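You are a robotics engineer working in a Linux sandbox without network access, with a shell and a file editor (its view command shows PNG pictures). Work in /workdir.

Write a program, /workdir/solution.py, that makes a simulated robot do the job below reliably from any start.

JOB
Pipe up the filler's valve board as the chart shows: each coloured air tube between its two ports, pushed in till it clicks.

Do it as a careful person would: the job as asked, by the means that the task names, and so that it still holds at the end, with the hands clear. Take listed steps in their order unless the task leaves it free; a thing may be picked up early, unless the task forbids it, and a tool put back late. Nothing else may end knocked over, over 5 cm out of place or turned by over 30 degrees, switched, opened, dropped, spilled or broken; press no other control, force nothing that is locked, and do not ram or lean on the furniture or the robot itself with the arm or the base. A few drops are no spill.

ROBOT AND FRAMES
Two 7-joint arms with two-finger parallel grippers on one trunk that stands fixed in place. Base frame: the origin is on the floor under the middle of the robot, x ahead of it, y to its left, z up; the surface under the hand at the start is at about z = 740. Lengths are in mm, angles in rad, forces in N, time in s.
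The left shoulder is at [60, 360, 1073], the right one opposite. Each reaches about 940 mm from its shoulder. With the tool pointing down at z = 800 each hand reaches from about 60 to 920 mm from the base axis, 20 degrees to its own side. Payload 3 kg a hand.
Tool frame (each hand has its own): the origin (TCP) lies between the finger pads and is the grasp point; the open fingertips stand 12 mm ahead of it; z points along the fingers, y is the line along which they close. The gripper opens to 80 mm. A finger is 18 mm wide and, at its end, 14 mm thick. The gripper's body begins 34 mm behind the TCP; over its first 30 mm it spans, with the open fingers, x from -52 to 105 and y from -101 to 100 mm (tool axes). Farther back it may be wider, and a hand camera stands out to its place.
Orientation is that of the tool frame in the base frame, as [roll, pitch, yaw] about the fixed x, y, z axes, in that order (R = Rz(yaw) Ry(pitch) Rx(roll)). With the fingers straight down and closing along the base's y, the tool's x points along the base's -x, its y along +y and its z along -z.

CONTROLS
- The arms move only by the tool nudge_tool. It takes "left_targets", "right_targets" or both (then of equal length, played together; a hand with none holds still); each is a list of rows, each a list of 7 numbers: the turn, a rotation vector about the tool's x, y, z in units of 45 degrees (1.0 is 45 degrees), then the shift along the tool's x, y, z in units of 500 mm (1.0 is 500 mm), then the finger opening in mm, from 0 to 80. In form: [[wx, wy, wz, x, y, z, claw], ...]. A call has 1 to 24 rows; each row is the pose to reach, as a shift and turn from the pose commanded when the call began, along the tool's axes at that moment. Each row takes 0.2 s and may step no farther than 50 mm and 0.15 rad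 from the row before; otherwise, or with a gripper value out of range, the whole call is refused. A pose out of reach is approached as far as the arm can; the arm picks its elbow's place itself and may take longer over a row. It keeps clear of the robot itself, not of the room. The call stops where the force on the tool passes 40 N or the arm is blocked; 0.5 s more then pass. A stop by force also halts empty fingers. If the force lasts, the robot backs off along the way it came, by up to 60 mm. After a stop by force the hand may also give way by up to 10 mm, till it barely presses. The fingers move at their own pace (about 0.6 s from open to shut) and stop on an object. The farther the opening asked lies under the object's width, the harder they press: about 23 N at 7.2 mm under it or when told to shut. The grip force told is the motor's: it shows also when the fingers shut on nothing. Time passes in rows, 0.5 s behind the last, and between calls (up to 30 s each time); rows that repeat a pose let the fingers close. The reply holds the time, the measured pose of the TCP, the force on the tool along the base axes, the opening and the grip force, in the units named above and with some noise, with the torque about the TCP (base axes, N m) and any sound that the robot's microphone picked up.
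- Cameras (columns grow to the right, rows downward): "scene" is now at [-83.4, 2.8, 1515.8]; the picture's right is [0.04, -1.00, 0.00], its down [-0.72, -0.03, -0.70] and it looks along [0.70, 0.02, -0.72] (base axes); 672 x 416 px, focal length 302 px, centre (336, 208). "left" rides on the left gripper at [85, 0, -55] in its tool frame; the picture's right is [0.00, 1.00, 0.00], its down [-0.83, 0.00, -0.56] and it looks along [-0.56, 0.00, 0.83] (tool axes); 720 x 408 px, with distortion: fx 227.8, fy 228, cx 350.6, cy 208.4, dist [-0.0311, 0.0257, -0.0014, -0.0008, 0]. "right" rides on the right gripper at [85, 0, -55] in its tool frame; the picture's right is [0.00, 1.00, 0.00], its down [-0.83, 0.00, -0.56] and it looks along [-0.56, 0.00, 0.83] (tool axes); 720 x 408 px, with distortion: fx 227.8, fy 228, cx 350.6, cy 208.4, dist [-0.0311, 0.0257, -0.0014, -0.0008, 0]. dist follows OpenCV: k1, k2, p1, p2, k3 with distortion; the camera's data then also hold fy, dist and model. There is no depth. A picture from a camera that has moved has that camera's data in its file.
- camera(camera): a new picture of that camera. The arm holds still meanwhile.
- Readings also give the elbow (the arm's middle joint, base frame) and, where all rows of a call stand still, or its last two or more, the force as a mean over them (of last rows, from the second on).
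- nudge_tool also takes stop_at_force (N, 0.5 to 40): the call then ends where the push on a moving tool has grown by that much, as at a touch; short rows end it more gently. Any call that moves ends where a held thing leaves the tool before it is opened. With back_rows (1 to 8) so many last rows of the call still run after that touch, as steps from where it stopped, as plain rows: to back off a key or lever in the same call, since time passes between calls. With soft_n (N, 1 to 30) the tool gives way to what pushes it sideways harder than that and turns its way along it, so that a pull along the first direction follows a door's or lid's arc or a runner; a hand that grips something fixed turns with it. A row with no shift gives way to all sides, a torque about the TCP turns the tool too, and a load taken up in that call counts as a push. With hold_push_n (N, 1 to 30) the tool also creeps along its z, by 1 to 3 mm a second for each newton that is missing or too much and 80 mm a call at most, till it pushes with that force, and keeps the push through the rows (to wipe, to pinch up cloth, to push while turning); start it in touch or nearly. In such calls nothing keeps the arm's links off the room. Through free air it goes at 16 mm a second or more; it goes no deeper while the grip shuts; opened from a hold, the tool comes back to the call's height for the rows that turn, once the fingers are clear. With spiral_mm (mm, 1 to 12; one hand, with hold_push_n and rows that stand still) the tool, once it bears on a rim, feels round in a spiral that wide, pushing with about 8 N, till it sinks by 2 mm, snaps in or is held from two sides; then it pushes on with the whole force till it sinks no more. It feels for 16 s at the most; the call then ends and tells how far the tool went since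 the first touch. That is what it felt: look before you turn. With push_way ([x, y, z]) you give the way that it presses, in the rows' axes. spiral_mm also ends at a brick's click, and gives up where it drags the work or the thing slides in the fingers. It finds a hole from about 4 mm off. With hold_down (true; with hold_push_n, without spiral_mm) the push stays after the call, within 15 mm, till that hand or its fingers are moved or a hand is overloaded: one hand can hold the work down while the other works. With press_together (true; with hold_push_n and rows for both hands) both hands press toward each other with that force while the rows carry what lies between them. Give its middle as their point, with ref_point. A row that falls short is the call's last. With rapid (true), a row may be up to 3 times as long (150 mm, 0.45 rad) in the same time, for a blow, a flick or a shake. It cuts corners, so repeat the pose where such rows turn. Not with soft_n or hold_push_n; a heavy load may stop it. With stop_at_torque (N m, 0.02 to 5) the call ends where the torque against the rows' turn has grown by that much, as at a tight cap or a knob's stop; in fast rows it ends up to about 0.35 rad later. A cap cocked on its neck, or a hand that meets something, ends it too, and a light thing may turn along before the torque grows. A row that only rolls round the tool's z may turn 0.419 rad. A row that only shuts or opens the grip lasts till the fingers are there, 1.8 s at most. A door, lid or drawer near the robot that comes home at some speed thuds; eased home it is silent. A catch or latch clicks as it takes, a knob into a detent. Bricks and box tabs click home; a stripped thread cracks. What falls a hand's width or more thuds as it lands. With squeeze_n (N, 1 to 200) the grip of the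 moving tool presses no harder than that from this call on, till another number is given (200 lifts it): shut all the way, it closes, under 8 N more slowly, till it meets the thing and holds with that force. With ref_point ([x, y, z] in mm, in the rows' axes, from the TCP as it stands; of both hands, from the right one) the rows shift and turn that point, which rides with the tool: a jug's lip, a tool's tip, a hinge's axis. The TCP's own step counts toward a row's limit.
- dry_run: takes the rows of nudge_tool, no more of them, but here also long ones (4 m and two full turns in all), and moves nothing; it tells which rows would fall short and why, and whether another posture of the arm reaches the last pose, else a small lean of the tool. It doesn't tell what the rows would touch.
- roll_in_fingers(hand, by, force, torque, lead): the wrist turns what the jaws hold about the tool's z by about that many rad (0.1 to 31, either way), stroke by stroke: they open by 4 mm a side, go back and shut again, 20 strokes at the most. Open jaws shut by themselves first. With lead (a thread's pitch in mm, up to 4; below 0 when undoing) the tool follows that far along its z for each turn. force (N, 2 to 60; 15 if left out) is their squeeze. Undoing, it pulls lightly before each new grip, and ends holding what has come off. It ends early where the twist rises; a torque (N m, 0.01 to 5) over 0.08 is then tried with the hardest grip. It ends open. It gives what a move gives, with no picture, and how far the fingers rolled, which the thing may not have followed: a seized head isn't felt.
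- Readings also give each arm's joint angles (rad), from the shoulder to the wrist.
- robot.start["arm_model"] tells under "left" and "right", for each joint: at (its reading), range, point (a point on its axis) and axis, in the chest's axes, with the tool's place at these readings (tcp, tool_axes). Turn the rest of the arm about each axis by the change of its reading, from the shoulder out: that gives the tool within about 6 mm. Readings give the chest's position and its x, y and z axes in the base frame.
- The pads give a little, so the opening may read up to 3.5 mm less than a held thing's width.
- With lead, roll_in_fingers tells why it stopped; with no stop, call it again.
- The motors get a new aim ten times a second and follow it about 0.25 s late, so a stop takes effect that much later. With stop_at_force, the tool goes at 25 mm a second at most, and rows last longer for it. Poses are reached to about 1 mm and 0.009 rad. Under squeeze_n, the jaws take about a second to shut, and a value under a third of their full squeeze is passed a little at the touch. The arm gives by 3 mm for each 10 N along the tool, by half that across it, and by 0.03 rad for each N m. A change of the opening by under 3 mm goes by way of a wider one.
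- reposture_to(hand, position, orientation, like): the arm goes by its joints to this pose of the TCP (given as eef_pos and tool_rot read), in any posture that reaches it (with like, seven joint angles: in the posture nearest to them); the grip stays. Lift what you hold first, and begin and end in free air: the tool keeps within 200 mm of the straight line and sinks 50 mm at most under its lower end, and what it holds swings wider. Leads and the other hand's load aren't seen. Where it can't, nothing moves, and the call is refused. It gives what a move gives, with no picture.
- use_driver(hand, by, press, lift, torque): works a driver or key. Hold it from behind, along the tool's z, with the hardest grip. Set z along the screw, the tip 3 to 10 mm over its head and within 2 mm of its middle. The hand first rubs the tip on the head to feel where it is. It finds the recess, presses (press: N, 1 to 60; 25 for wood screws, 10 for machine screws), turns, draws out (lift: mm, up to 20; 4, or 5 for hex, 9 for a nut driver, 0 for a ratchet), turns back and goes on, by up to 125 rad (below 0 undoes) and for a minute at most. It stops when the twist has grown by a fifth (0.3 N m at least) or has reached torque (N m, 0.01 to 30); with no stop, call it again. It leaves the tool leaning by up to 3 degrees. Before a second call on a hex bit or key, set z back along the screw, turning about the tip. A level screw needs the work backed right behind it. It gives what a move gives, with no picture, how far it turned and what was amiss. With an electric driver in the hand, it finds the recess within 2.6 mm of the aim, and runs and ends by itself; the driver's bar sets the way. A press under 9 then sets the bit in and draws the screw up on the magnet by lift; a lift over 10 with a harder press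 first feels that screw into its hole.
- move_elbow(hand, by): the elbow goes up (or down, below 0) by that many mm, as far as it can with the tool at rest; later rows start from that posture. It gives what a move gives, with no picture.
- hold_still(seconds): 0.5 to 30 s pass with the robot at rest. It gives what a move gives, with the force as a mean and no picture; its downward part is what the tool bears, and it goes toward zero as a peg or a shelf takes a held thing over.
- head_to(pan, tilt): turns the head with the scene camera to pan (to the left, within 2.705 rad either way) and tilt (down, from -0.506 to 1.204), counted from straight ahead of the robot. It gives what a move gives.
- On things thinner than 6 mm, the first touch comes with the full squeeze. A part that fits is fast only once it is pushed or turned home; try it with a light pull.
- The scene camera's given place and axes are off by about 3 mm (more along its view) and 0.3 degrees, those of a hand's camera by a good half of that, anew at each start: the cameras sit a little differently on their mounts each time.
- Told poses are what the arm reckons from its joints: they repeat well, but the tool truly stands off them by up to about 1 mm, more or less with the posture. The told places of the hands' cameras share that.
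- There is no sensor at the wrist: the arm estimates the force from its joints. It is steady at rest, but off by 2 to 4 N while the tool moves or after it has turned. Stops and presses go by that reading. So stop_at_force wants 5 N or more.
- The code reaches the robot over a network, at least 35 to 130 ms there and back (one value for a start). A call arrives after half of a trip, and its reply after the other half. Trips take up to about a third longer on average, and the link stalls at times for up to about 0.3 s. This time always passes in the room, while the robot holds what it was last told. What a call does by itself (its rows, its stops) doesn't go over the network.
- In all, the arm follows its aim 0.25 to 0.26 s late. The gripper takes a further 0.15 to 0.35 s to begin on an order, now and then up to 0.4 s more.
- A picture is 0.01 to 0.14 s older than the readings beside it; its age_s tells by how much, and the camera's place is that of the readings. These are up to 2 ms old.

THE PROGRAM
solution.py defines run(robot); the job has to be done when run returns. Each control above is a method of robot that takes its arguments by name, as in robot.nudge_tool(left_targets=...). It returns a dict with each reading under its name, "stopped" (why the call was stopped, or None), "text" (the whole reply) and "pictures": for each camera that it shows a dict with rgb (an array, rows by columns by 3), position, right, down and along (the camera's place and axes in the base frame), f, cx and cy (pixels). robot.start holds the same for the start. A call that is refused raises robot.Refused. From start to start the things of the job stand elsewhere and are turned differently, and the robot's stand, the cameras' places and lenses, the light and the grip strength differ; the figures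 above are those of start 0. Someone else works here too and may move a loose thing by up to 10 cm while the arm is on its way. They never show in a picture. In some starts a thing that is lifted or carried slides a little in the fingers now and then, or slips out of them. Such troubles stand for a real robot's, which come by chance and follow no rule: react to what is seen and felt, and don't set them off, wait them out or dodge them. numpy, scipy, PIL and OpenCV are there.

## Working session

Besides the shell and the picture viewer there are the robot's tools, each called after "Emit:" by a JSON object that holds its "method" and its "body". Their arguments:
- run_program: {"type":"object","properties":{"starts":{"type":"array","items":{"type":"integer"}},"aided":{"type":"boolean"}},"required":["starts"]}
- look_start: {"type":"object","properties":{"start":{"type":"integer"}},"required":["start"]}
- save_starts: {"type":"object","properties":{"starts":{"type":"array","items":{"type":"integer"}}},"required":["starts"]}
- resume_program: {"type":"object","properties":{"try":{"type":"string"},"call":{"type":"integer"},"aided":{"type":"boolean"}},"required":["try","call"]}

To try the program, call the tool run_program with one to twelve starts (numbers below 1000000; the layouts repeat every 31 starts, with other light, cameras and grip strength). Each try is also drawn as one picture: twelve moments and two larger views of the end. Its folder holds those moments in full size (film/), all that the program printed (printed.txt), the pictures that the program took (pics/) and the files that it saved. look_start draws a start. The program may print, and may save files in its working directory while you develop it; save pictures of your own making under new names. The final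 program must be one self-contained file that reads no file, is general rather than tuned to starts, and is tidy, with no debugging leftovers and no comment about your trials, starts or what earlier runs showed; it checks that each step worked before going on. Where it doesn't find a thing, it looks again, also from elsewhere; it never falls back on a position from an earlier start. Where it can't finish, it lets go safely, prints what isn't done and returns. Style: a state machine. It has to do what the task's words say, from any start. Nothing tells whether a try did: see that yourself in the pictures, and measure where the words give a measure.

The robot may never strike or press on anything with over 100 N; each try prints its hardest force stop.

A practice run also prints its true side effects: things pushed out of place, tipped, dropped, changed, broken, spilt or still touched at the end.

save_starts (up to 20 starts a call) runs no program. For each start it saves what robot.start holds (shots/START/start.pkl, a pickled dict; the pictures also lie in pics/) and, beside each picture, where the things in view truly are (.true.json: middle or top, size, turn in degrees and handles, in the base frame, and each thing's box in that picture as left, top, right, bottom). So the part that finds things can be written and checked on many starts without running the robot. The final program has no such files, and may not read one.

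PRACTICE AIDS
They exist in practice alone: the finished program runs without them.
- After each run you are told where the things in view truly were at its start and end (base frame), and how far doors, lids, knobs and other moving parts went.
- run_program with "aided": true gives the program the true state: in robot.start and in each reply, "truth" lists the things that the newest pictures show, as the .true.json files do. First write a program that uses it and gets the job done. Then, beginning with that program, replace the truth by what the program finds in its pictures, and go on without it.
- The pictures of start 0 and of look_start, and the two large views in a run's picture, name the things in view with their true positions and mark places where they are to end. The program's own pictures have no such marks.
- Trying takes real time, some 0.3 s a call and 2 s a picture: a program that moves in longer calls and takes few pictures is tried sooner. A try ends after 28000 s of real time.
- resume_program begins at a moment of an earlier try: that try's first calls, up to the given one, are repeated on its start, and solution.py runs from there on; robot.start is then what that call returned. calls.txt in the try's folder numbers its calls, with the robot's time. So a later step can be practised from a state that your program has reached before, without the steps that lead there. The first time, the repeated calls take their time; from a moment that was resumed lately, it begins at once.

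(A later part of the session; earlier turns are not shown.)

Emit:
{"method": "run_program", "body": {"starts": [310,313,316,319,322,325,340]}}

```text
start 310: the program ran to its end; ended at 1067 s after 664 calls; force stops 0; side effects: none; picture: runs/035_start310/film.png
truly, at the start (base frame, mm): blue air tube middle [469.0, -11.0, 743.0]; blue plug middle [482.0, 219.0, 747.0], turned 176.0 degrees; blue plug middle [457.0, -241.0, 747.0], turned -2.0 degrees; orange air tube middle [583.0, 18.0, 743.0]; orange plug middle [569.0, 248.0, 747.0], turned 4.0 degrees; orange plug middle [597.0, -212.0, 747.0], turned -175.0 degrees; yellow air tube middle [646.0, 96.0, 744.0]; yellow plug middle [678.0, 283.0, 747.0], turned 168.0 degrees; yellow plug middle [640.0, -94.0, 747.0], turned 6.0 degrees; green air tube middle [699.0, -44.0, 744.0]; green plug middle [685.0, 156.0, 747.0], turned 9.0 degrees; green plug middle [694.0, -244.0, 747.0], turned 177.0 degrees; black air tube middle [727.0, 121.0, 744.0]; black plug middle [735.0, 291.0, 748.0], turned 168.0 degrees; black plug middle [723.0, -50.0, 748.0], turned 153.0 degrees; cylinder middle [613.0, -340.0, 781.0], turned 90.0 degrees
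truly, at the end (base frame, mm): blue air tube middle [639.0, 202.0, 759.0]; blue plug middle [746.0, 81.0, 777.0], turned -69.0 degrees; blue plug middle [746.0, 325.0, 778.0], turned 103.0 degrees; orange air tube middle [640.0, 126.0, 757.0]; orange plug middle [746.0, 250.0, 777.0], turned -71.0 degrees; orange plug middle [746.0, 5.0, 778.0], turned 108.0 degrees; yellow air tube middle [649.0, 112.0, 759.0]; yellow plug middle [746.0, 43.0, 777.0], turned 86.0 degrees; yellow plug middle [746.0, 180.0, 778.0], turned 91.0 degrees; green air tube middle [646.0, -120.0, 760.0]; green plug middle [746.0, -33.0, 778.0], turned -90.0 degrees; green plug middle [746.0, -203.0, 778.0], turned -91.0 degrees; black air tube middle [655.0, -107.0, 762.0]; black plug middle [746.0, -71.0, 777.0], turned -62.0 degrees; black plug middle [746.0, -147.0, 778.0], turned -96.0 degrees; check valve middle [547.0, -460.0, 763.0], turned 90.0 degrees
All ten plugs clicked home.

start 313: the program ran to its end; ended at 1140 s after 707 calls; force stops 0; side effects: none; picture: runs/035_start313/film.png
truly, at the start (base frame, mm): blue air tube middle [592.0, 37.0, 743.0]; blue plug middle [642.0, 261.0, 747.0], turned -14.0 degrees; blue plug middle [573.0, -192.0, 747.0], turned -177.0 degrees; orange air tube middle [536.0, -53.0, 743.0]; orange plug middle [565.0, 176.0, 747.0], turned -6.0 degrees; orange plug middle [508.0, -282.0, 747.0], turned 176.0 degrees; yellow air tube middle [638.0, 144.0, 744.0]; yellow plug middle [668.0, 332.0, 747.0], turned -9.0 degrees; yellow plug middle [606.0, -44.0, 747.0], turned 170.0 degrees; green air tube middle [735.0, -122.0, 744.0]; green plug middle [721.0, 78.0, 747.0], turned -177.0 degrees; green plug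 middle [753.0, -322.0, 747.0], turned 6.0 degrees; black air tube middle [710.0, 76.0, 744.0]; black plug middle [702.0, 246.0, 747.0], turned -178.0 degrees; black plug middle [719.0, -95.0, 747.0], turned 4.0 degrees; cylinder middle [613.0, -390.0, 781.0], turned 90.0 degrees
truly, at the end (base frame, mm): blue air tube middle [639.0, 151.0, 759.0]; blue plug middle [746.0, 31.0, 778.0], turned 89.0 degrees; blue plug middle [746.0, 275.0, 778.0], turned 90.0 degrees; orange air tube middle [639.0, 78.0, 761.0]; orange plug middle [746.0, 200.0, 778.0], turned -88.0 degrees; orange plug middle [746.0, -45.0, 778.0], turned -94.0 degrees; yellow air tube middle [653.0, 73.0, 760.0]; yellow plug middle [746.0, 130.0, 778.0], turned -90.0 degrees; yellow plug middle [746.0, -7.0, 778.0], turned -89.0 degrees; green air tube middle [648.0, -167.0, 759.0]; green plug middle [746.0, -83.0, 778.0], turned 90.0 degrees; green plug middle [746.0, -253.0, 778.0], turned 90.0 degrees; black air tube middle [655.0, -157.0, 764.0]; black plug middle [746.0, -197.0, 778.0], turned 89.0 degrees; black plug middle [746.0, -121.0, 778.0], turned 91.0 degrees; check valve middle [547.0, -450.0, 763.0], turned 90.0 degrees
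All ten plugs clicked home.

start 316: the program ran to its end; ended at 924 s after 584 calls; force stops 0; side effects: none; picture: runs/035_start316/film.png
truly, at the start (base frame, mm): blue air tube middle [496.0, 21.0, 743.0]; blue plug middle [512.0, 252.0, 747.0], turned 176.0 degrees; blue plug middle [482.0, -209.0, 747.0], turned -3.0 degrees; orange air tube middle [565.0, 45.0, 743.0]; orange plug middle [571.0, 276.0, 747.0], turned -1.0 degrees; orange plug middle [557.0, -185.0, 747.0], turned 178.0 degrees; yellow air tube middle [637.0, 72.0, 744.0]; yellow plug middle [692.0, 254.0, 747.0], turned 140.0 degrees; yellow plug middle [587.0, -112.0, 747.0], turned 156.0 degrees; green air tube middle [639.0, 22.0, 745.0]; green plug middle [624.0, 222.0, 747.0], turned -177.0 degrees; green plug middle [645.0, -178.0, 747.0], turned -2.0 degrees; black air tube middle [706.0, -113.0, 744.0]; black plug middle [701.0, 57.0, 747.0], turned -179.0 degrees; black plug middle [713.0, -284.0, 747.0], turned 3.0 degrees; cylinder middle [613.0, -390.0, 781.0], turned 90.0 degrees
truly, at the end (base frame, mm): blue air tube middle [639.0, 152.0, 759.0]; blue plug middle [746.0, 31.0, 778.0], turned -76.0 degrees; blue plug middle [746.0, 275.0, 778.0], turned 98.0 degrees; orange air tube middle [639.0, 77.0, 758.0]; orange plug middle [746.0, 200.0, 778.0], turned -87.0 degrees; orange plug middle [746.0, -45.0, 778.0], turned -91.0 degrees; yellow air tube middle [648.0, 64.0, 763.0]; yellow plug middle [746.0, 130.0, 778.0], turned -65.0 degrees; yellow plug middle [746.0, -7.0, 778.0], turned -156.0 degrees; green air tube middle [646.0, -169.0, 761.0]; green plug middle [746.0, -83.0, 778.0], turned -90.0 degrees; green plug middle [746.0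, -253.0, 778.0], turned -90.0 degrees; black air tube middle [655.0, -156.0, 763.0]; black plug middle [746.0, -197.0, 778.0], turned 89.0 degrees; black plug middle [746.0, -121.0, 778.0], turned 95.0 degrees; check valve middle [547.0, -450.0, 763.0], turned 90.0 degrees
All ten plugs clicked home.

start 319: the program ran to its end; ended at 1047 s after 653 calls; force stops 0; side effects: none; picture: runs/035_start319/film.png
truly, at the start (base frame, mm): blue air tube middle [494.0, 3.0, 743.0]; blue plug middle [526.0, 232.0, 747.0], turned 172.0 degrees; blue plug middle [464.0, -225.0, 747.0], turned -7.0 degrees; orange air tube middle [559.0, 53.0, 743.0]; orange plug middle [562.0, 284.0, 747.0], turned 0.0 degrees; orange plug middle [554.0, -177.0, 747.0], turned 178.0 degrees; yellow air tube middle [688.0, 120.0, 744.0]; yellow plug middle [645.0, 305.0, 747.0], turned 33.0 degrees; yellow plug middle [741.0, -63.0, 748.0], turned -58.0 degrees; green air tube middle [732.0, -139.0, 744.0]; green plug middle [734.0, 61.0, 747.0], turned -1.0 degrees; green plug middle [749.0, -339.0, 747.0], turned -171.0 degrees; black air tube middle [681.0, -44.0, 745.0]; black plug middle [697.0, 126.0, 748.0], turned 175.0 degrees; black plug middle [677.0, -215.0, 748.0], turned -1.0 degrees; check valve middle [547.0, -390.0, 763.0], turned 90.0 degrees
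truly, at the end (base frame, mm): blue air tube middle [639.0, 152.0, 759.0]; blue plug middle [746.0, 31.0, 778.0], turned 83.0 degrees; blue plug middle [746.0, 275.0, 778.0], turned 96.0 degrees; orange air tube middle [639.0, 77.0, 758.0]; orange plug middle [746.0, 200.0, 778.0], turned 73.0 degrees; orange plug middle [746.0, -45.0, 778.0], turned -95.0 degrees; yellow air tube middle [649.0, 63.0, 759.0]; yellow plug middle [746.0, 130.0, 778.0], turned -83.0 degrees; yellow plug middle [746.0, -7.0, 777.0], turned -100.0 degrees; green air tube middle [646.0, -165.0, 761.0]; green plug middle [746.0, -253.0, 778.0], turned 90.0 degrees; green plug middle [746.0, -83.0, 778.0], turned 90.0 degrees; black air tube middle [657.0, -155.0, 762.0]; black plug middle [746.0, -197.0, 778.0], turned 88.0 degrees; black plug middle [746.0, -121.0, 777.0], turned 95.0 degrees; check valve middle [547.0, -450.0, 763.0], turned 90.0 degrees
All ten plugs clicked home.

start 322: the program ran to its end; ended at 997 s after 619 calls; force stops 0; side effects: none; picture: runs/035_start322/film.png
truly, at the start (base frame, mm): blue air tube middle [545.0, 153.0, 743.0]; blue plug middle [574.0, 382.0, 747.0], turned 173.0 degrees; blue plug middle [518.0, -76.0, 747.0], turned -6.0 degrees; orange air tube middle [562.0, 39.0, 744.0]; orange plug middle [518.0, 264.0, 748.0], turned 6.0 degrees; orange plug middle [578.0, -191.0, 747.0], turned -178.0 degrees; yellow air tube middle [604.0, 146.0, 744.0]; yellow plug middle [617.0, 336.0, 747.0], turned -3.0 degrees; yellow plug middle [590.0, -44.0, 747.0], turned 175.0 degrees; green air tube middle [680.0, -51.0, 744.0]; green plug middle [635.0, 145.0, 747.0], turned -168.0 degrees; green plug middle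 [727.0, -246.0, 747.0], turned 14.0 degrees; black air tube middle [681.0, 82.0, 745.0]; black plug middle [694.0, 252.0, 747.0], turned 176.0 degrees; black plug middle [671.0, -89.0, 748.0], turned -6.0 degrees; cylinder middle [613.0, -340.0, 781.0], turned 90.0 degrees
truly, at the end (base frame, mm): blue air tube middle [639.0, 200.0, 760.0]; blue plug middle [746.0, 81.0, 778.0], turned 65.0 degrees; blue plug middle [746.0, 325.0, 778.0], turned 98.0 degrees; orange air tube middle [640.0, 126.0, 757.0]; orange plug middle [746.0, 5.0, 778.0], turned -87.0 degrees; orange plug middle [746.0, 250.0, 778.0], turned -93.0 degrees; yellow air tube middle [650.0, 111.0, 760.0]; yellow plug middle [746.0, 43.0, 778.0], turned -90.0 degrees; yellow plug middle [746.0, 180.0, 778.0], turned -90.0 degrees; green air tube middle [647.0, -118.0, 759.0]; green plug middle [746.0, -33.0, 778.0], turned 66.0 degrees; green plug middle [746.0, -203.0, 778.0], turned -95.0 degrees; black air tube middle [656.0, -108.0, 764.0]; black plug middle [746.0, -71.0, 778.0], turned 89.0 degrees; black plug middle [746.0, -147.0, 778.0], turned 91.0 degrees; check valve middle [547.0, -460.0, 763.0], turned 90.0 degrees
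All ten plugs clicked home.

start 325: the program ran to its end; ended at 1166 s after 719 calls; force stops 0; side effects: none; picture: runs/035_start325/film.png
truly, at the start (base frame, mm): blue air tube middle [625.0, 11.0, 743.0]; blue plug middle [662.0, 239.0, 747.0], turned 170.0 degrees; blue plug middle [590.0, -217.0, 747.0], turned -8.0 degrees; orange air tube middle [565.0, -148.0, 743.0]; orange plug middle [596.0, 80.0, 747.0], turned -7.0 degrees; orange plug middle [531.0, -377.0, 747.0], turned 171.0 degrees; yellow air tube middle [740.0, -17.0, 744.0]; yellow plug middle [729.0, 174.0, 747.0], turned 4.0 degrees; yellow plug middle [749.0, -207.0, 747.0], turned -178.0 degrees; green air tube middle [680.0, -203.0, 744.0]; green plug middle [695.0, -3.0, 747.0], turned 175.0 degrees; green plug middle [666.0, -404.0, 747.0], turned -3.0 degrees; black air tube middle [775.0, -109.0, 744.0]; black plug middle [769.0, 62.0, 747.0], turned -178.0 degrees; black plug middle [784.0, -279.0, 747.0], turned 3.0 degrees; check valve middle [597.0, -490.0, 763.0], turned 90.0 degrees
truly, at the end (base frame, mm): blue air tube middle [690.0, 54.0, 758.0]; blue plug middle [796.0, 175.0, 778.0], turned 89.0 degrees; blue plug middle [796.0, -69.0, 778.0], turned 92.0 degrees; orange air tube middle [689.0, -21.0, 760.0]; orange plug middle [796.0, 100.0, 778.0], turned -80.0 degrees; orange plug middle [796.0, -145.0, 778.0], turned -91.0 degrees; yellow air tube middle [699.0, -37.0, 759.0]; yellow plug middle [796.0, 30.0, 777.0], turned 84.0 degrees; yellow plug middle [796.0, -107.0, 778.0], turned 91.0 degrees; green air tube middle [697.0, -267.0, 762.0]; green plug middle [796.0, -183.0, 778.0], turned 91.0 degrees; green plug middle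 [796.0, -353.0, 778.0], turned 90.0 degrees; black air tube middle [705.0, -259.0, 766.0]; black plug middle [796.0, -297.0, 778.0], turned 90.0 degrees; black plug middle [796.0, -221.0, 778.0], turned 90.0 degrees; check valve middle [597.0, -490.0, 763.0], turned 90.0 degrees
All ten plugs clicked home.

start 340: the program ran to its end; ended at 1016 s after 638 calls; force stops 0; side effects: none; picture: runs/035_start340/film.png
truly, at the start (base frame, mm): blue air tube middle [525.0, 26.0, 745.0]; blue plug middle [532.0, 256.0, 747.0], turned 178.0 degrees; blue plug middle [565.0, -197.0, 747.0], turned 23.0 degrees; orange air tube middle [523.0, -130.0, 743.0]; orange plug middle [549.0, 99.0, 747.0], turned -4.0 degrees; orange plug middle [490.0, -358.0, 747.0], turned 174.0 degrees; yellow air tube middle [677.0, 51.0, 746.0]; yellow plug middle [623.0, 234.0, 747.0], turned -166.0 degrees; yellow plug middle [746.0, -126.0, 749.0], turned 10.0 degrees; green air tube middle [731.0, -166.0, 745.0]; green plug middle [752.0, 33.0, 748.0], turned 173.0 degrees; green plug middle [738.0, -366.0, 747.0], turned 7.0 degrees; black air tube middle [719.0, -40.0, 744.0]; black plug middle [698.0, 129.0, 747.0], turned -178.0 degrees; black plug middle [757.0, -206.0, 747.0], turned 15.0 degrees; cylinder middle [613.0, -440.0, 781.0], turned 90.0 degrees
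truly, at the end (base frame, mm): blue air tube middle [640.0, 103.0, 758.0]; blue plug middle [746.0, 225.0, 778.0], turned 90.0 degrees; blue plug middle [746.0, -19.0, 778.0], turned 90.0 degrees; orange air tube middle [639.0, 29.0, 758.0]; orange plug middle [746.0, 150.0, 778.0], turned -78.0 degrees; orange plug middle [746.0, -95.0, 778.0], turned -93.0 degrees; yellow air tube middle [648.0, 13.0, 762.0]; yellow plug middle [746.0, 80.0, 778.0], turned 19.0 degrees; yellow plug middle [746.0, -57.0, 778.0], turned -96.0 degrees; green air tube middle [647.0, -219.0, 763.0]; green plug middle [746.0, -133.0, 778.0], turned -91.0 degrees; green plug middle [746.0, -303.0, 778.0], turned -89.0 degrees; black air tube middle [654.0, -211.0, 770.0]; black plug middle [746.0, -247.0, 778.0], turned 91.0 degrees; black plug middle [746.0, -171.0, 778.0], turned 89.0 degrees; check valve middle [547.0, -440.0, 763.0], turned 90.0 degrees
All ten plugs clicked home.
```

View /workdir/runs/035_start325/film.png

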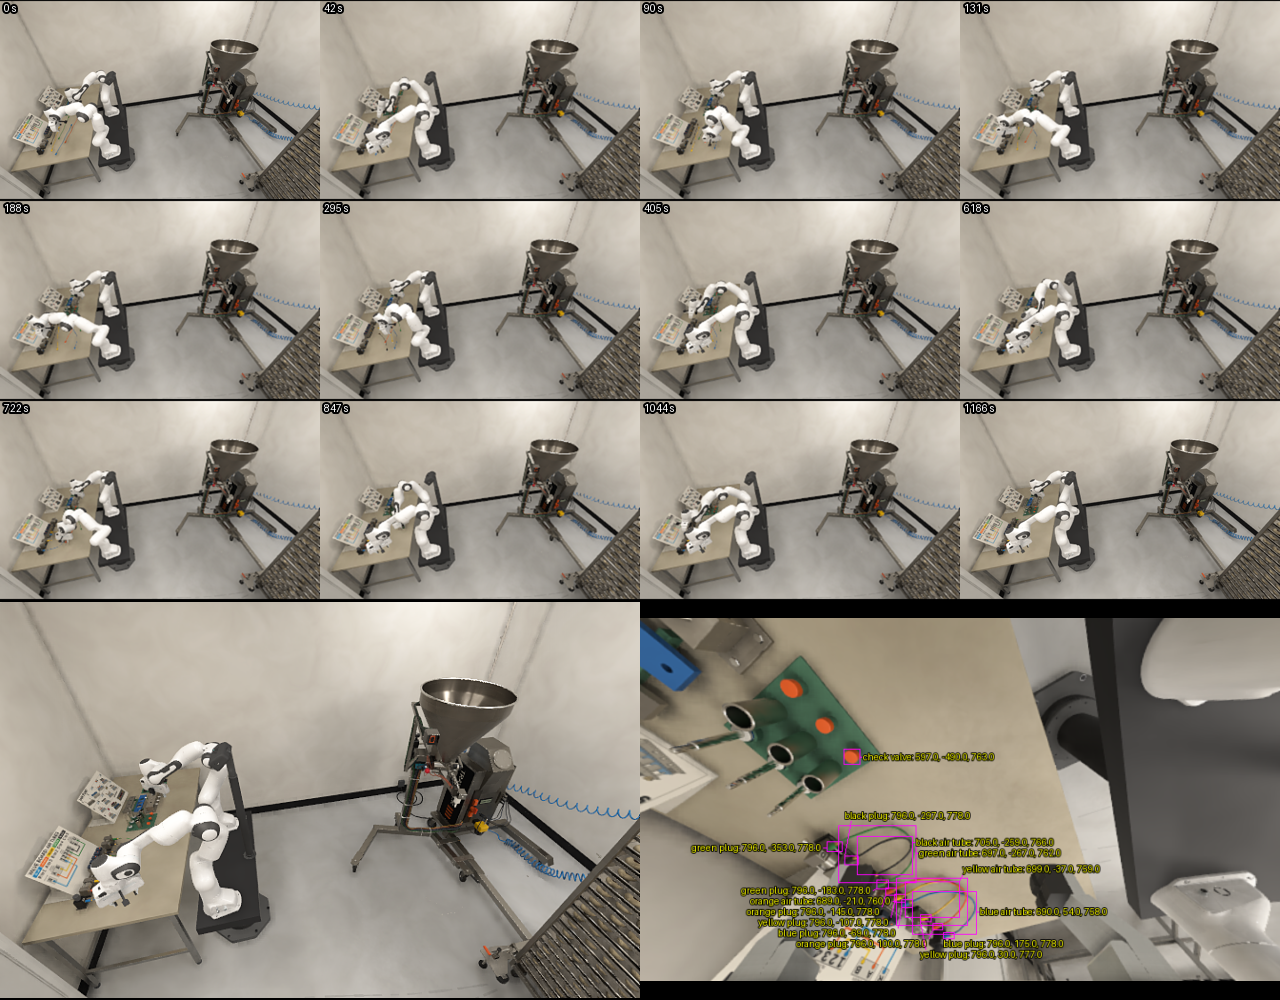

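```bash
cd /workdir && md5sum solution.py && for d in runs/035_*; do echo $d; cat $d/printed.txt; done
```

```text
bbdbf8ef812c98324bcc8c27f6db50d0  solution.py
runs/035_start310
All ten plugs clicked home.
runs/035_start313
All ten plugs clicked home.
runs/035_start316
All ten plugs clicked home.
runs/035_start319
All ten plugs clicked home.
runs/035_start322
All ten plugs clicked home.
runs/035_start325
All ten plugs clicked home.
runs/035_start340
All ten plugs clicked home.
```

Emit:
{"method": "run_program", "body": {"starts": [312,315,320,323,327,330,335]}}

```text
start 312: the program ran to its end; ended at 846 s after 540 calls; force stops 0; side effects: none; picture: runs/036_start312/film.png
truly, at the start (base frame, mm): blue air tube middle [510.0, 114.0, 744.0]; blue plug middle [503.0, 343.0, 747.0], turned -178.0 degrees; blue plug middle [561.0, -107.0, 748.0], turned 15.0 degrees; orange air tube middle [542.0, -55.0, 743.0]; orange plug middle [560.0, 173.0, 747.0], turned 176.0 degrees; orange plug middle [500.0, -282.0, 747.0], turned 167.0 degrees; yellow air tube middle [669.0, 162.0, 745.0]; yellow plug middle [635.0, 350.0, 747.0], turned -169.0 degrees; yellow plug middle [708.0, -25.0, 748.0], turned 7.0 degrees; green air tube middle [633.0, 32.0, 744.0]; green plug middle [623.0, 233.0, 747.0], turned 4.0 degrees; green plug middle [638.0, -168.0, 752.0], turned 159.0 degrees; black air tube middle [662.0, -104.0, 744.0]; black plug middle [721.0, 57.0, 747.0], turned 160.0 degrees; black plug middle [605.0, -265.0, 747.0], turned -19.0 degrees; cylinder middle [613.0, -390.0, 781.0], turned 90.0 degrees
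truly, at the end (base frame, mm): blue air tube middle [639.0, 153.0, 758.0]; blue plug middle [746.0, 31.0, 778.0], turned 9.0 degrees; blue plug middle [746.0, 275.0, 778.0], turned 94.0 degrees; orange air tube middle [639.0, 78.0, 760.0]; orange plug middle [746.0, 200.0, 778.0], turned -86.0 degrees; orange plug middle [746.0, -45.0, 778.0], turned -104.0 degrees; yellow air tube middle [650.0, 61.0, 759.0]; yellow plug middle [746.0, 130.0, 778.0], turned 89.0 degrees; yellow plug middle [746.0, -7.0, 778.0], turned 90.0 degrees; green air tube middle [647.0, -167.0, 763.0]; green plug middle [746.0, -253.0, 777.0], turned 100.0 degrees; green plug middle [746.0, -83.0, 778.0], turned 89.0 degrees; black air tube middle [656.0, -155.0, 760.0]; black plug middle [746.0, -197.0, 778.0], turned 84.0 degrees; black plug middle [746.0, -121.0, 778.0], turned -131.0 degrees; check valve middle [547.0, -450.0, 763.0], turned 90.0 degrees
All ten plugs clicked home.

start 315: the program ran to its end; ended at 1087 s after 679 calls; force stops 0; side effects: none; picture: runs/036_start315/film.png
truly, at the start (base frame, mm): blue air tube middle [483.0, -33.0, 743.0]; blue plug middle [457.0, 197.0, 747.0], turned -174.0 degrees; blue plug middle [510.0, -262.0, 747.0], turned 7.0 degrees; orange air tube middle [687.0, 100.0, 744.0]; orange plug middle [636.0, 325.0, 747.0], turned 13.0 degrees; orange plug middle [735.0, -126.0, 748.0], turned -157.0 degrees; yellow air tube middle [723.0, -42.0, 744.0]; yellow plug middle [730.0, 148.0, 747.0], turned 2.0 degrees; yellow plug middle [716.0, -233.0, 747.0], turned 174.0 degrees; green air tube middle [650.0, -100.0, 744.0]; green plug middle [639.0, 100.0, 747.0], turned -177.0 degrees; green plug middle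 [664.0, -300.0, 747.0], turned 4.0 degrees; black air tube middle [686.0, 56.0, 745.0]; black plug middle [716.0, 224.0, 747.0], turned 171.0 degrees; black plug middle [670.0, -113.0, 747.0], turned -3.0 degrees; cylinder middle [613.0, -390.0, 781.0], turned 90.0 degrees
truly, at the end (base frame, mm): blue air tube middle [639.0, 151.0, 760.0]; blue plug middle [746.0, 31.0, 778.0], turned 89.0 degrees; blue plug middle [746.0, 275.0, 778.0], turned 94.0 degrees; orange air tube middle [641.0, 77.0, 760.0]; orange plug middle [746.0, 200.0, 778.0], turned 90.0 degrees; orange plug middle [746.0, -45.0, 778.0], turned 90.0 degrees; yellow air tube middle [649.0, 58.0, 762.0]; yellow plug middle [746.0, 130.0, 777.0], turned -93.0 degrees; yellow plug middle [746.0, -7.0, 778.0], turned -88.0 degrees; green air tube middle [647.0, -166.0, 759.0]; green plug middle [746.0, -83.0, 777.0], turned -86.0 degrees; green plug middle [746.0, -253.0, 778.0], turned -92.0 degrees; black air tube middle [656.0, -161.0, 765.0]; black plug middle [746.0, -121.0, 777.0], turned 91.0 degrees; black plug middle [746.0, -197.0, 778.0], turned 90.0 degrees; check valve middle [547.0, -450.0, 763.0], turned 90.0 degrees
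All ten plugs clicked home.

start 320: the program ran to its end; ended at 1018 s after 634 calls; force stops 0; side effects: none; picture: runs/036_start320/film.png
truly, at the start (base frame, mm): blue air tube middle [503.0, -83.0, 743.0]; blue plug middle [513.0, 148.0, 747.0], turned 177.0 degrees; blue plug middle [494.0, -313.0, 747.0], turned -2.0 degrees; orange air tube middle [557.0, -3.0, 743.0]; orange plug middle [565.0, 228.0, 747.0], turned -2.0 degrees; orange plug middle [547.0, -233.0, 747.0], turned 177.0 degrees; yellow air tube middle [724.0, -37.0, 744.0]; yellow plug middle [726.0, 153.0, 747.0], turned 0.0 degrees; yellow plug middle [721.0, -228.0, 747.0], turned 179.0 degrees; green air tube middle [640.0, -5.0, 744.0]; green plug middle [635.0, 196.0, 747.0], turned -179.0 degrees; green plug middle [647.0, -205.0, 747.0], turned 2.0 degrees; black air tube middle [697.0, 6.0, 744.0]; black plug middle [689.0, 177.0, 747.0], turned -178.0 degrees; black plug middle [707.0, -164.0, 747.0], turned 4.0 degrees; check valve middle [547.0, -390.0, 763.0], turned 90.0 degrees
truly, at the end (base frame, mm): blue air tube middle [639.0, 152.0, 759.0]; blue plug middle [746.0, 31.0, 778.0], turned 69.0 degrees; blue plug middle [746.0, 275.0, 778.0], turned 93.0 degrees; orange air tube middle [640.0, 78.0, 758.0]; orange plug middle [746.0, 200.0, 778.0], turned 50.0 degrees; orange plug middle [746.0, -45.0, 778.0], turned -94.0 degrees; yellow air tube middle [650.0, 60.0, 760.0]; yellow plug middle [746.0, 130.0, 778.0], turned 32.0 degrees; yellow plug middle [746.0, -7.0, 778.0], turned 92.0 degrees; green air tube middle [647.0, -167.0, 762.0]; green plug middle [746.0, -83.0, 778.0], turned -90.0 degrees; green plug middle [746.0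, -253.0, 778.0], turned -89.0 degrees; black air tube middle [656.0, -157.0, 762.0]; black plug middle [746.0, -197.0, 777.0], turned -82.0 degrees; black plug middle [746.0, -121.0, 778.0], turned -91.0 degrees; check valve middle [547.0, -450.0, 763.0], turned 90.0 degrees
All ten plugs clicked home.

start 323: the program ran to its end; ended at 857 s after 550 calls; force stops 0; side effects: none; picture: runs/036_start323/film.png
truly, at the start (base frame, mm): blue air tube middle [497.0, 11.0, 743.0]; blue plug middle [507.0, 242.0, 747.0], turned 177.0 degrees; blue plug middle [488.0, -219.0, 747.0], turned 1.0 degrees; orange air tube middle [542.0, -129.0, 743.0]; orange plug middle [556.0, 101.0, 747.0], turned -3.0 degrees; orange plug middle [526.0, -359.0, 747.0], turned 176.0 degrees; yellow air tube middle [642.0, 89.0, 746.0]; yellow plug middle [696.0, 271.0, 747.0], turned 161.0 degrees; yellow plug middle [610.0, -99.0, 747.0], turned -8.0 degrees; green air tube middle [584.0, -190.0, 746.0]; green plug middle [406.0, -223.0, 748.0], turned 47.0 degrees; green plug middle [730.0, -290.0, 748.0], turned 30.0 degrees; black air tube middle [677.0, 21.0, 744.0]; black plug middle [626.0, 184.0, 747.0], turned -165.0 degrees; black plug middle [722.0, -143.0, 747.0], turned 12.0 degrees; check valve middle [547.0, -440.0, 763.0], turned 90.0 degrees
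truly, at the end (base frame, mm): blue air tube middle [639.0, 102.0, 759.0]; blue plug middle [746.0, 225.0, 778.0], turned -84.0 degrees; blue plug middle [746.0, -19.0, 778.0], turned 122.0 degrees; orange air tube middle [640.0, 28.0, 758.0]; orange plug middle [746.0, 150.0, 778.0], turned -80.0 degrees; orange plug middle [746.0, -95.0, 778.0], turned -92.0 degrees; yellow air tube middle [650.0, 13.0, 759.0]; yellow plug middle [746.0, 80.0, 777.0], turned 87.0 degrees; yellow plug middle [746.0, -57.0, 778.0], turned 90.0 degrees; green air tube middle [647.0, -216.0, 759.0]; green plug middle [746.0, -133.0, 778.0], turned -61.0 degrees; green plug middle [746.0, -303.0, 778.0], turned -94.0 degrees; black air tube middle [657.0, -205.0, 760.0]; black plug middle [746.0, -171.0, 778.0], turned -85.0 degrees; black plug middle [746.0, -247.0, 778.0], turned -129.0 degrees; check valve middle [547.0, -440.0, 763.0], turned 90.0 degrees
All ten plugs clicked home.

start 327: the program ran to its end; ended at 933 s after 595 calls; force stops 0; side effects: none; picture: runs/036_start327/film.png
truly, at the start (base frame, mm): blue air tube middle [550.0, 159.0, 744.0]; blue plug middle [579.0, 388.0, 747.0], turned 172.0 degrees; blue plug middle [516.0, -69.0, 748.0], turned -25.0 degrees; orange air tube middle [524.0, 12.0, 743.0]; orange plug middle [486.0, 240.0, 747.0], turned 10.0 degrees; orange plug middle [558.0, -216.0, 747.0], turned -173.0 degrees; yellow air tube middle [625.0, 101.0, 746.0]; yellow plug middle [647.0, 290.0, 747.0], turned 176.0 degrees; yellow plug middle [593.0, -87.0, 748.0], turned -16.0 degrees; green air tube middle [595.0, 25.0, 744.0]; green plug middle [518.0, 205.0, 748.0], turned 31.0 degrees; green plug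 middle [605.0, -171.0, 747.0], turned 173.0 degrees; black air tube middle [698.0, 22.0, 744.0]; black plug middle [717.0, 192.0, 747.0], turned 174.0 degrees; black plug middle [682.0, -148.0, 747.0], turned -5.0 degrees; piston middle [681.0, -340.0, 802.0], turned -90.0 degrees
truly, at the end (base frame, mm): blue air tube middle [639.0, 202.0, 758.0]; blue plug middle [746.0, 81.0, 778.0], turned 88.0 degrees; blue plug middle [746.0, 325.0, 778.0], turned 92.0 degrees; orange air tube middle [639.0, 125.0, 758.0]; orange plug middle [746.0, 5.0, 778.0], turned -73.0 degrees; orange plug middle [746.0, 250.0, 778.0], turned 103.0 degrees; yellow air tube middle [649.0, 112.0, 761.0]; yellow plug middle [746.0, 43.0, 778.0], turned 90.0 degrees; yellow plug middle [746.0, 180.0, 778.0], turned 90.0 degrees; green air tube middle [647.0, -116.0, 759.0]; green plug middle [746.0, -203.0, 778.0], turned -86.0 degrees; green plug middle [746.0, -33.0, 778.0], turned -91.0 degrees; black air tube middle [656.0, -107.0, 762.0]; black plug middle [746.0, -71.0, 778.0], turned -58.0 degrees; black plug middle [746.0, -147.0, 778.0], turned -95.0 degrees; check valve middle [547.0, -460.0, 763.0], turned 90.0 degrees
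All ten plugs clicked home.

start 330: the program ran to its end; ended at 988 s after 611 calls; force stops 0; side effects: none; picture: runs/036_start330/film.png
truly, at the start (base frame, mm): blue air tube middle [549.0, -78.0, 743.0]; blue plug middle [544.0, 153.0, 747.0], turned -179.0 degrees; blue plug middle [557.0, -308.0, 747.0], turned 2.0 degrees; orange air tube middle [567.0, 3.0, 745.0]; orange plug middle [572.0, 233.0, 748.0], turned -176.0 degrees; orange plug middle [517.0, -219.0, 748.0], turned -24.0 degrees; yellow air tube middle [612.0, 97.0, 744.0]; yellow plug middle [612.0, 288.0, 747.0], turned 0.0 degrees; yellow plug middle [620.0, -94.0, 747.0], turned -176.0 degrees; green air tube middle [630.0, -96.0, 744.0]; green plug middle [658.0, 103.0, 747.0], turned 171.0 degrees; green plug middle [604.0, -295.0, 747.0], turned -7.0 degrees; black air tube middle [728.0, -105.0, 744.0]; black plug middle [727.0, 66.0, 747.0], turned 180.0 degrees; black plug middle [730.0, -275.0, 747.0], turned 1.0 degrees; cylinder middle [613.0, -390.0, 781.0], turned 90.0 degrees
truly, at the end (base frame, mm): blue air tube middle [639.0, 152.0, 759.0]; blue plug middle [746.0, 31.0, 778.0], turned -61.0 degrees; blue plug middle [746.0, 275.0, 778.0], turned 96.0 degrees; orange air tube middle [640.0, 78.0, 758.0]; orange plug middle [746.0, 200.0, 778.0], turned 89.0 degrees; orange plug middle [746.0, -45.0, 778.0], turned 92.0 degrees; yellow air tube middle [649.0, 63.0, 760.0]; yellow plug middle [746.0, 130.0, 778.0], turned -62.0 degrees; yellow plug middle [746.0, -7.0, 778.0], turned -93.0 degrees; green air tube middle [647.0, -166.0, 759.0]; green plug middle [746.0, -253.0, 778.0], turned 87.0 degrees; green plug middle [746.0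, -83.0, 778.0], turned 96.0 degrees; black air tube middle [658.0, -151.0, 763.0]; black plug middle [746.0, -197.0, 778.0], turned 78.0 degrees; black plug middle [746.0, -121.0, 778.0], turned 95.0 degrees; check valve middle [547.0, -450.0, 763.0], turned 90.0 degrees
All ten plugs clicked home.

start 335: the program ran to its end; ended at 1163 s after 711 calls; force stops 0; side effects: none; picture: runs/036_start335/film.png
truly, at the start (base frame, mm): blue air tube middle [483.0, -27.0, 743.0]; blue plug middle [485.0, 204.0, 747.0], turned 179.0 degrees; blue plug middle [483.0, -257.0, 747.0], turned 0.0 degrees; orange air tube middle [575.0, -69.0, 743.0]; orange plug middle [565.0, 161.0, 747.0], turned 3.0 degrees; orange plug middle [583.0, -300.0, 747.0], turned -178.0 degrees; yellow air tube middle [586.0, 72.0, 744.0]; yellow plug middle [572.0, 263.0, 747.0], turned 5.0 degrees; yellow plug middle [598.0, -118.0, 747.0], turned -177.0 degrees; green air tube middle [697.0, -109.0, 746.0]; green plug middle [766.0, 79.0, 747.0], turned -28.0 degrees; green plug middle [650.0, -304.0, 747.0], turned 171.0 degrees; black air tube middle [728.0, 72.0, 744.0]; black plug middle [735.0, 243.0, 747.0], turned 173.0 degrees; black plug middle [743.0, -97.0, 747.0], turned 10.0 degrees; cylinder middle [613.0, -390.0, 781.0], turned 90.0 degrees
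truly, at the end (base frame, mm): blue air tube middle [639.0, 153.0, 760.0]; blue plug middle [746.0, 31.0, 778.0], turned -75.0 degrees; blue plug middle [746.0, 275.0, 778.0], turned 95.0 degrees; orange air tube middle [640.0, 76.0, 757.0]; orange plug middle [746.0, 200.0, 778.0], turned -89.0 degrees; orange plug middle [746.0, -45.0, 778.0], turned -92.0 degrees; yellow air tube middle [649.0, 63.0, 760.0]; yellow plug middle [746.0, 130.0, 778.0], turned 29.0 degrees; yellow plug middle [746.0, -7.0, 778.0], turned 102.0 degrees; green air tube middle [647.0, -165.0, 759.0]; green plug middle [746.0, -253.0, 778.0], turned 88.0 degrees; green plug middle [746.0, -83.0, 778.0], turned 90.0 degrees; black air tube middle [655.0, -157.0, 764.0]; black plug middle [746.0, -121.0, 778.0], turned 71.0 degrees; black plug middle [746.0, -197.0, 778.0], turned 113.0 degrees; check valve middle [547.0, -450.0, 763.0], turned 90.0 degrees
All ten plugs clicked home.
```

View /workdir/runs/036_start323/film.png

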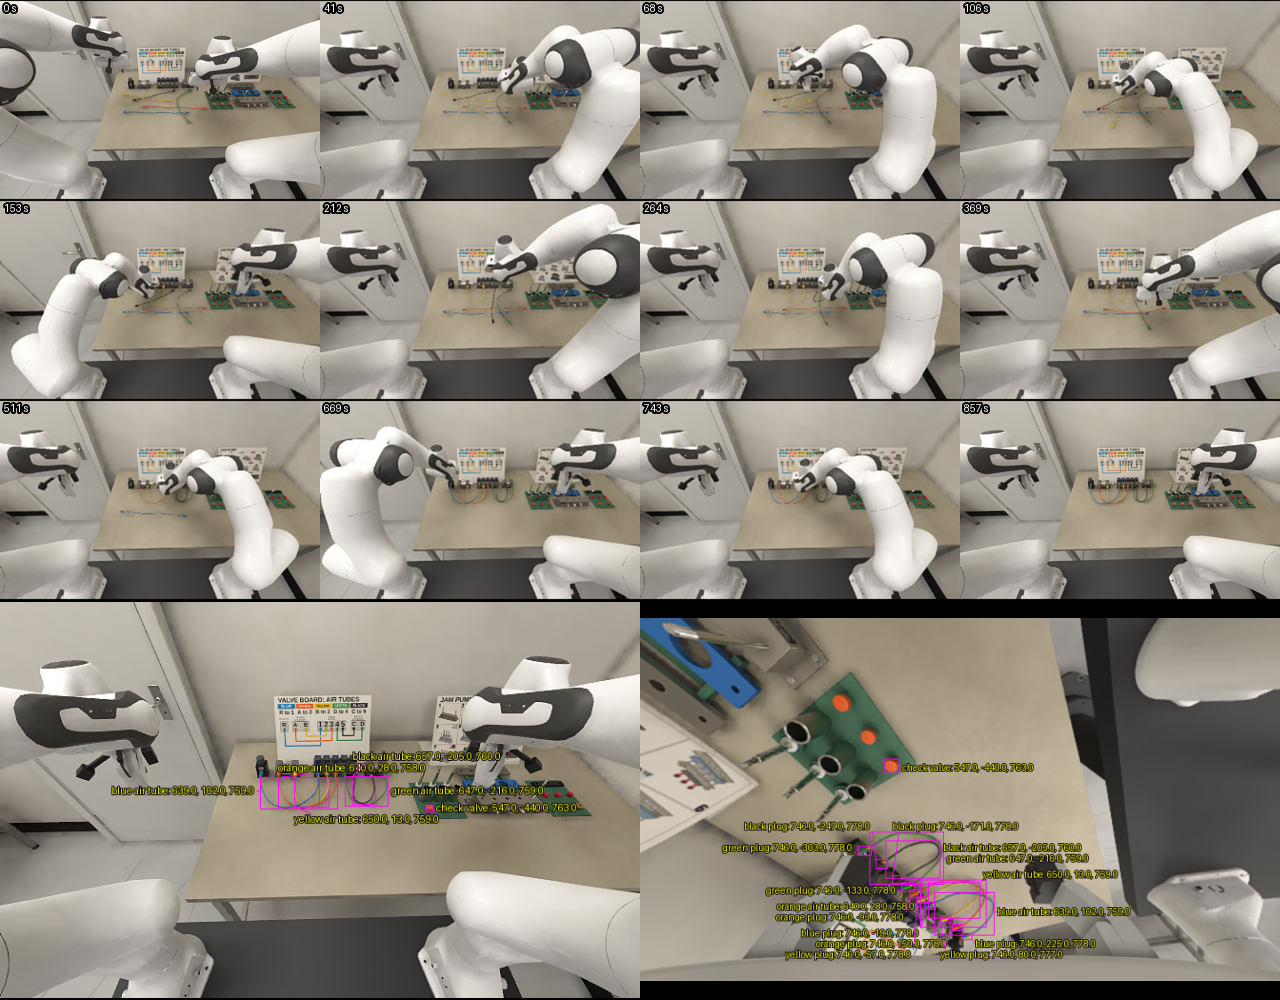

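```bash
cd /workdir; ls runs/036_start323/pics | tail -8; head -5 runs/036_start323/calls.txt; grep -c . runs/036_start323/calls.txt; grep -il "thud\|slip" runs/03[56]_*/calls.txt
```

```text
593_right.json
593_right.png
595_right.json
595_right.png
599_left.json
599_left.png
601_left.json
601_left.png
1 2.7 s reposture_to
2 4.3 s reposture_to
3 4.4 s camera
4 5.8 s reposture_to
5 7.0 s reposture_to
550
```

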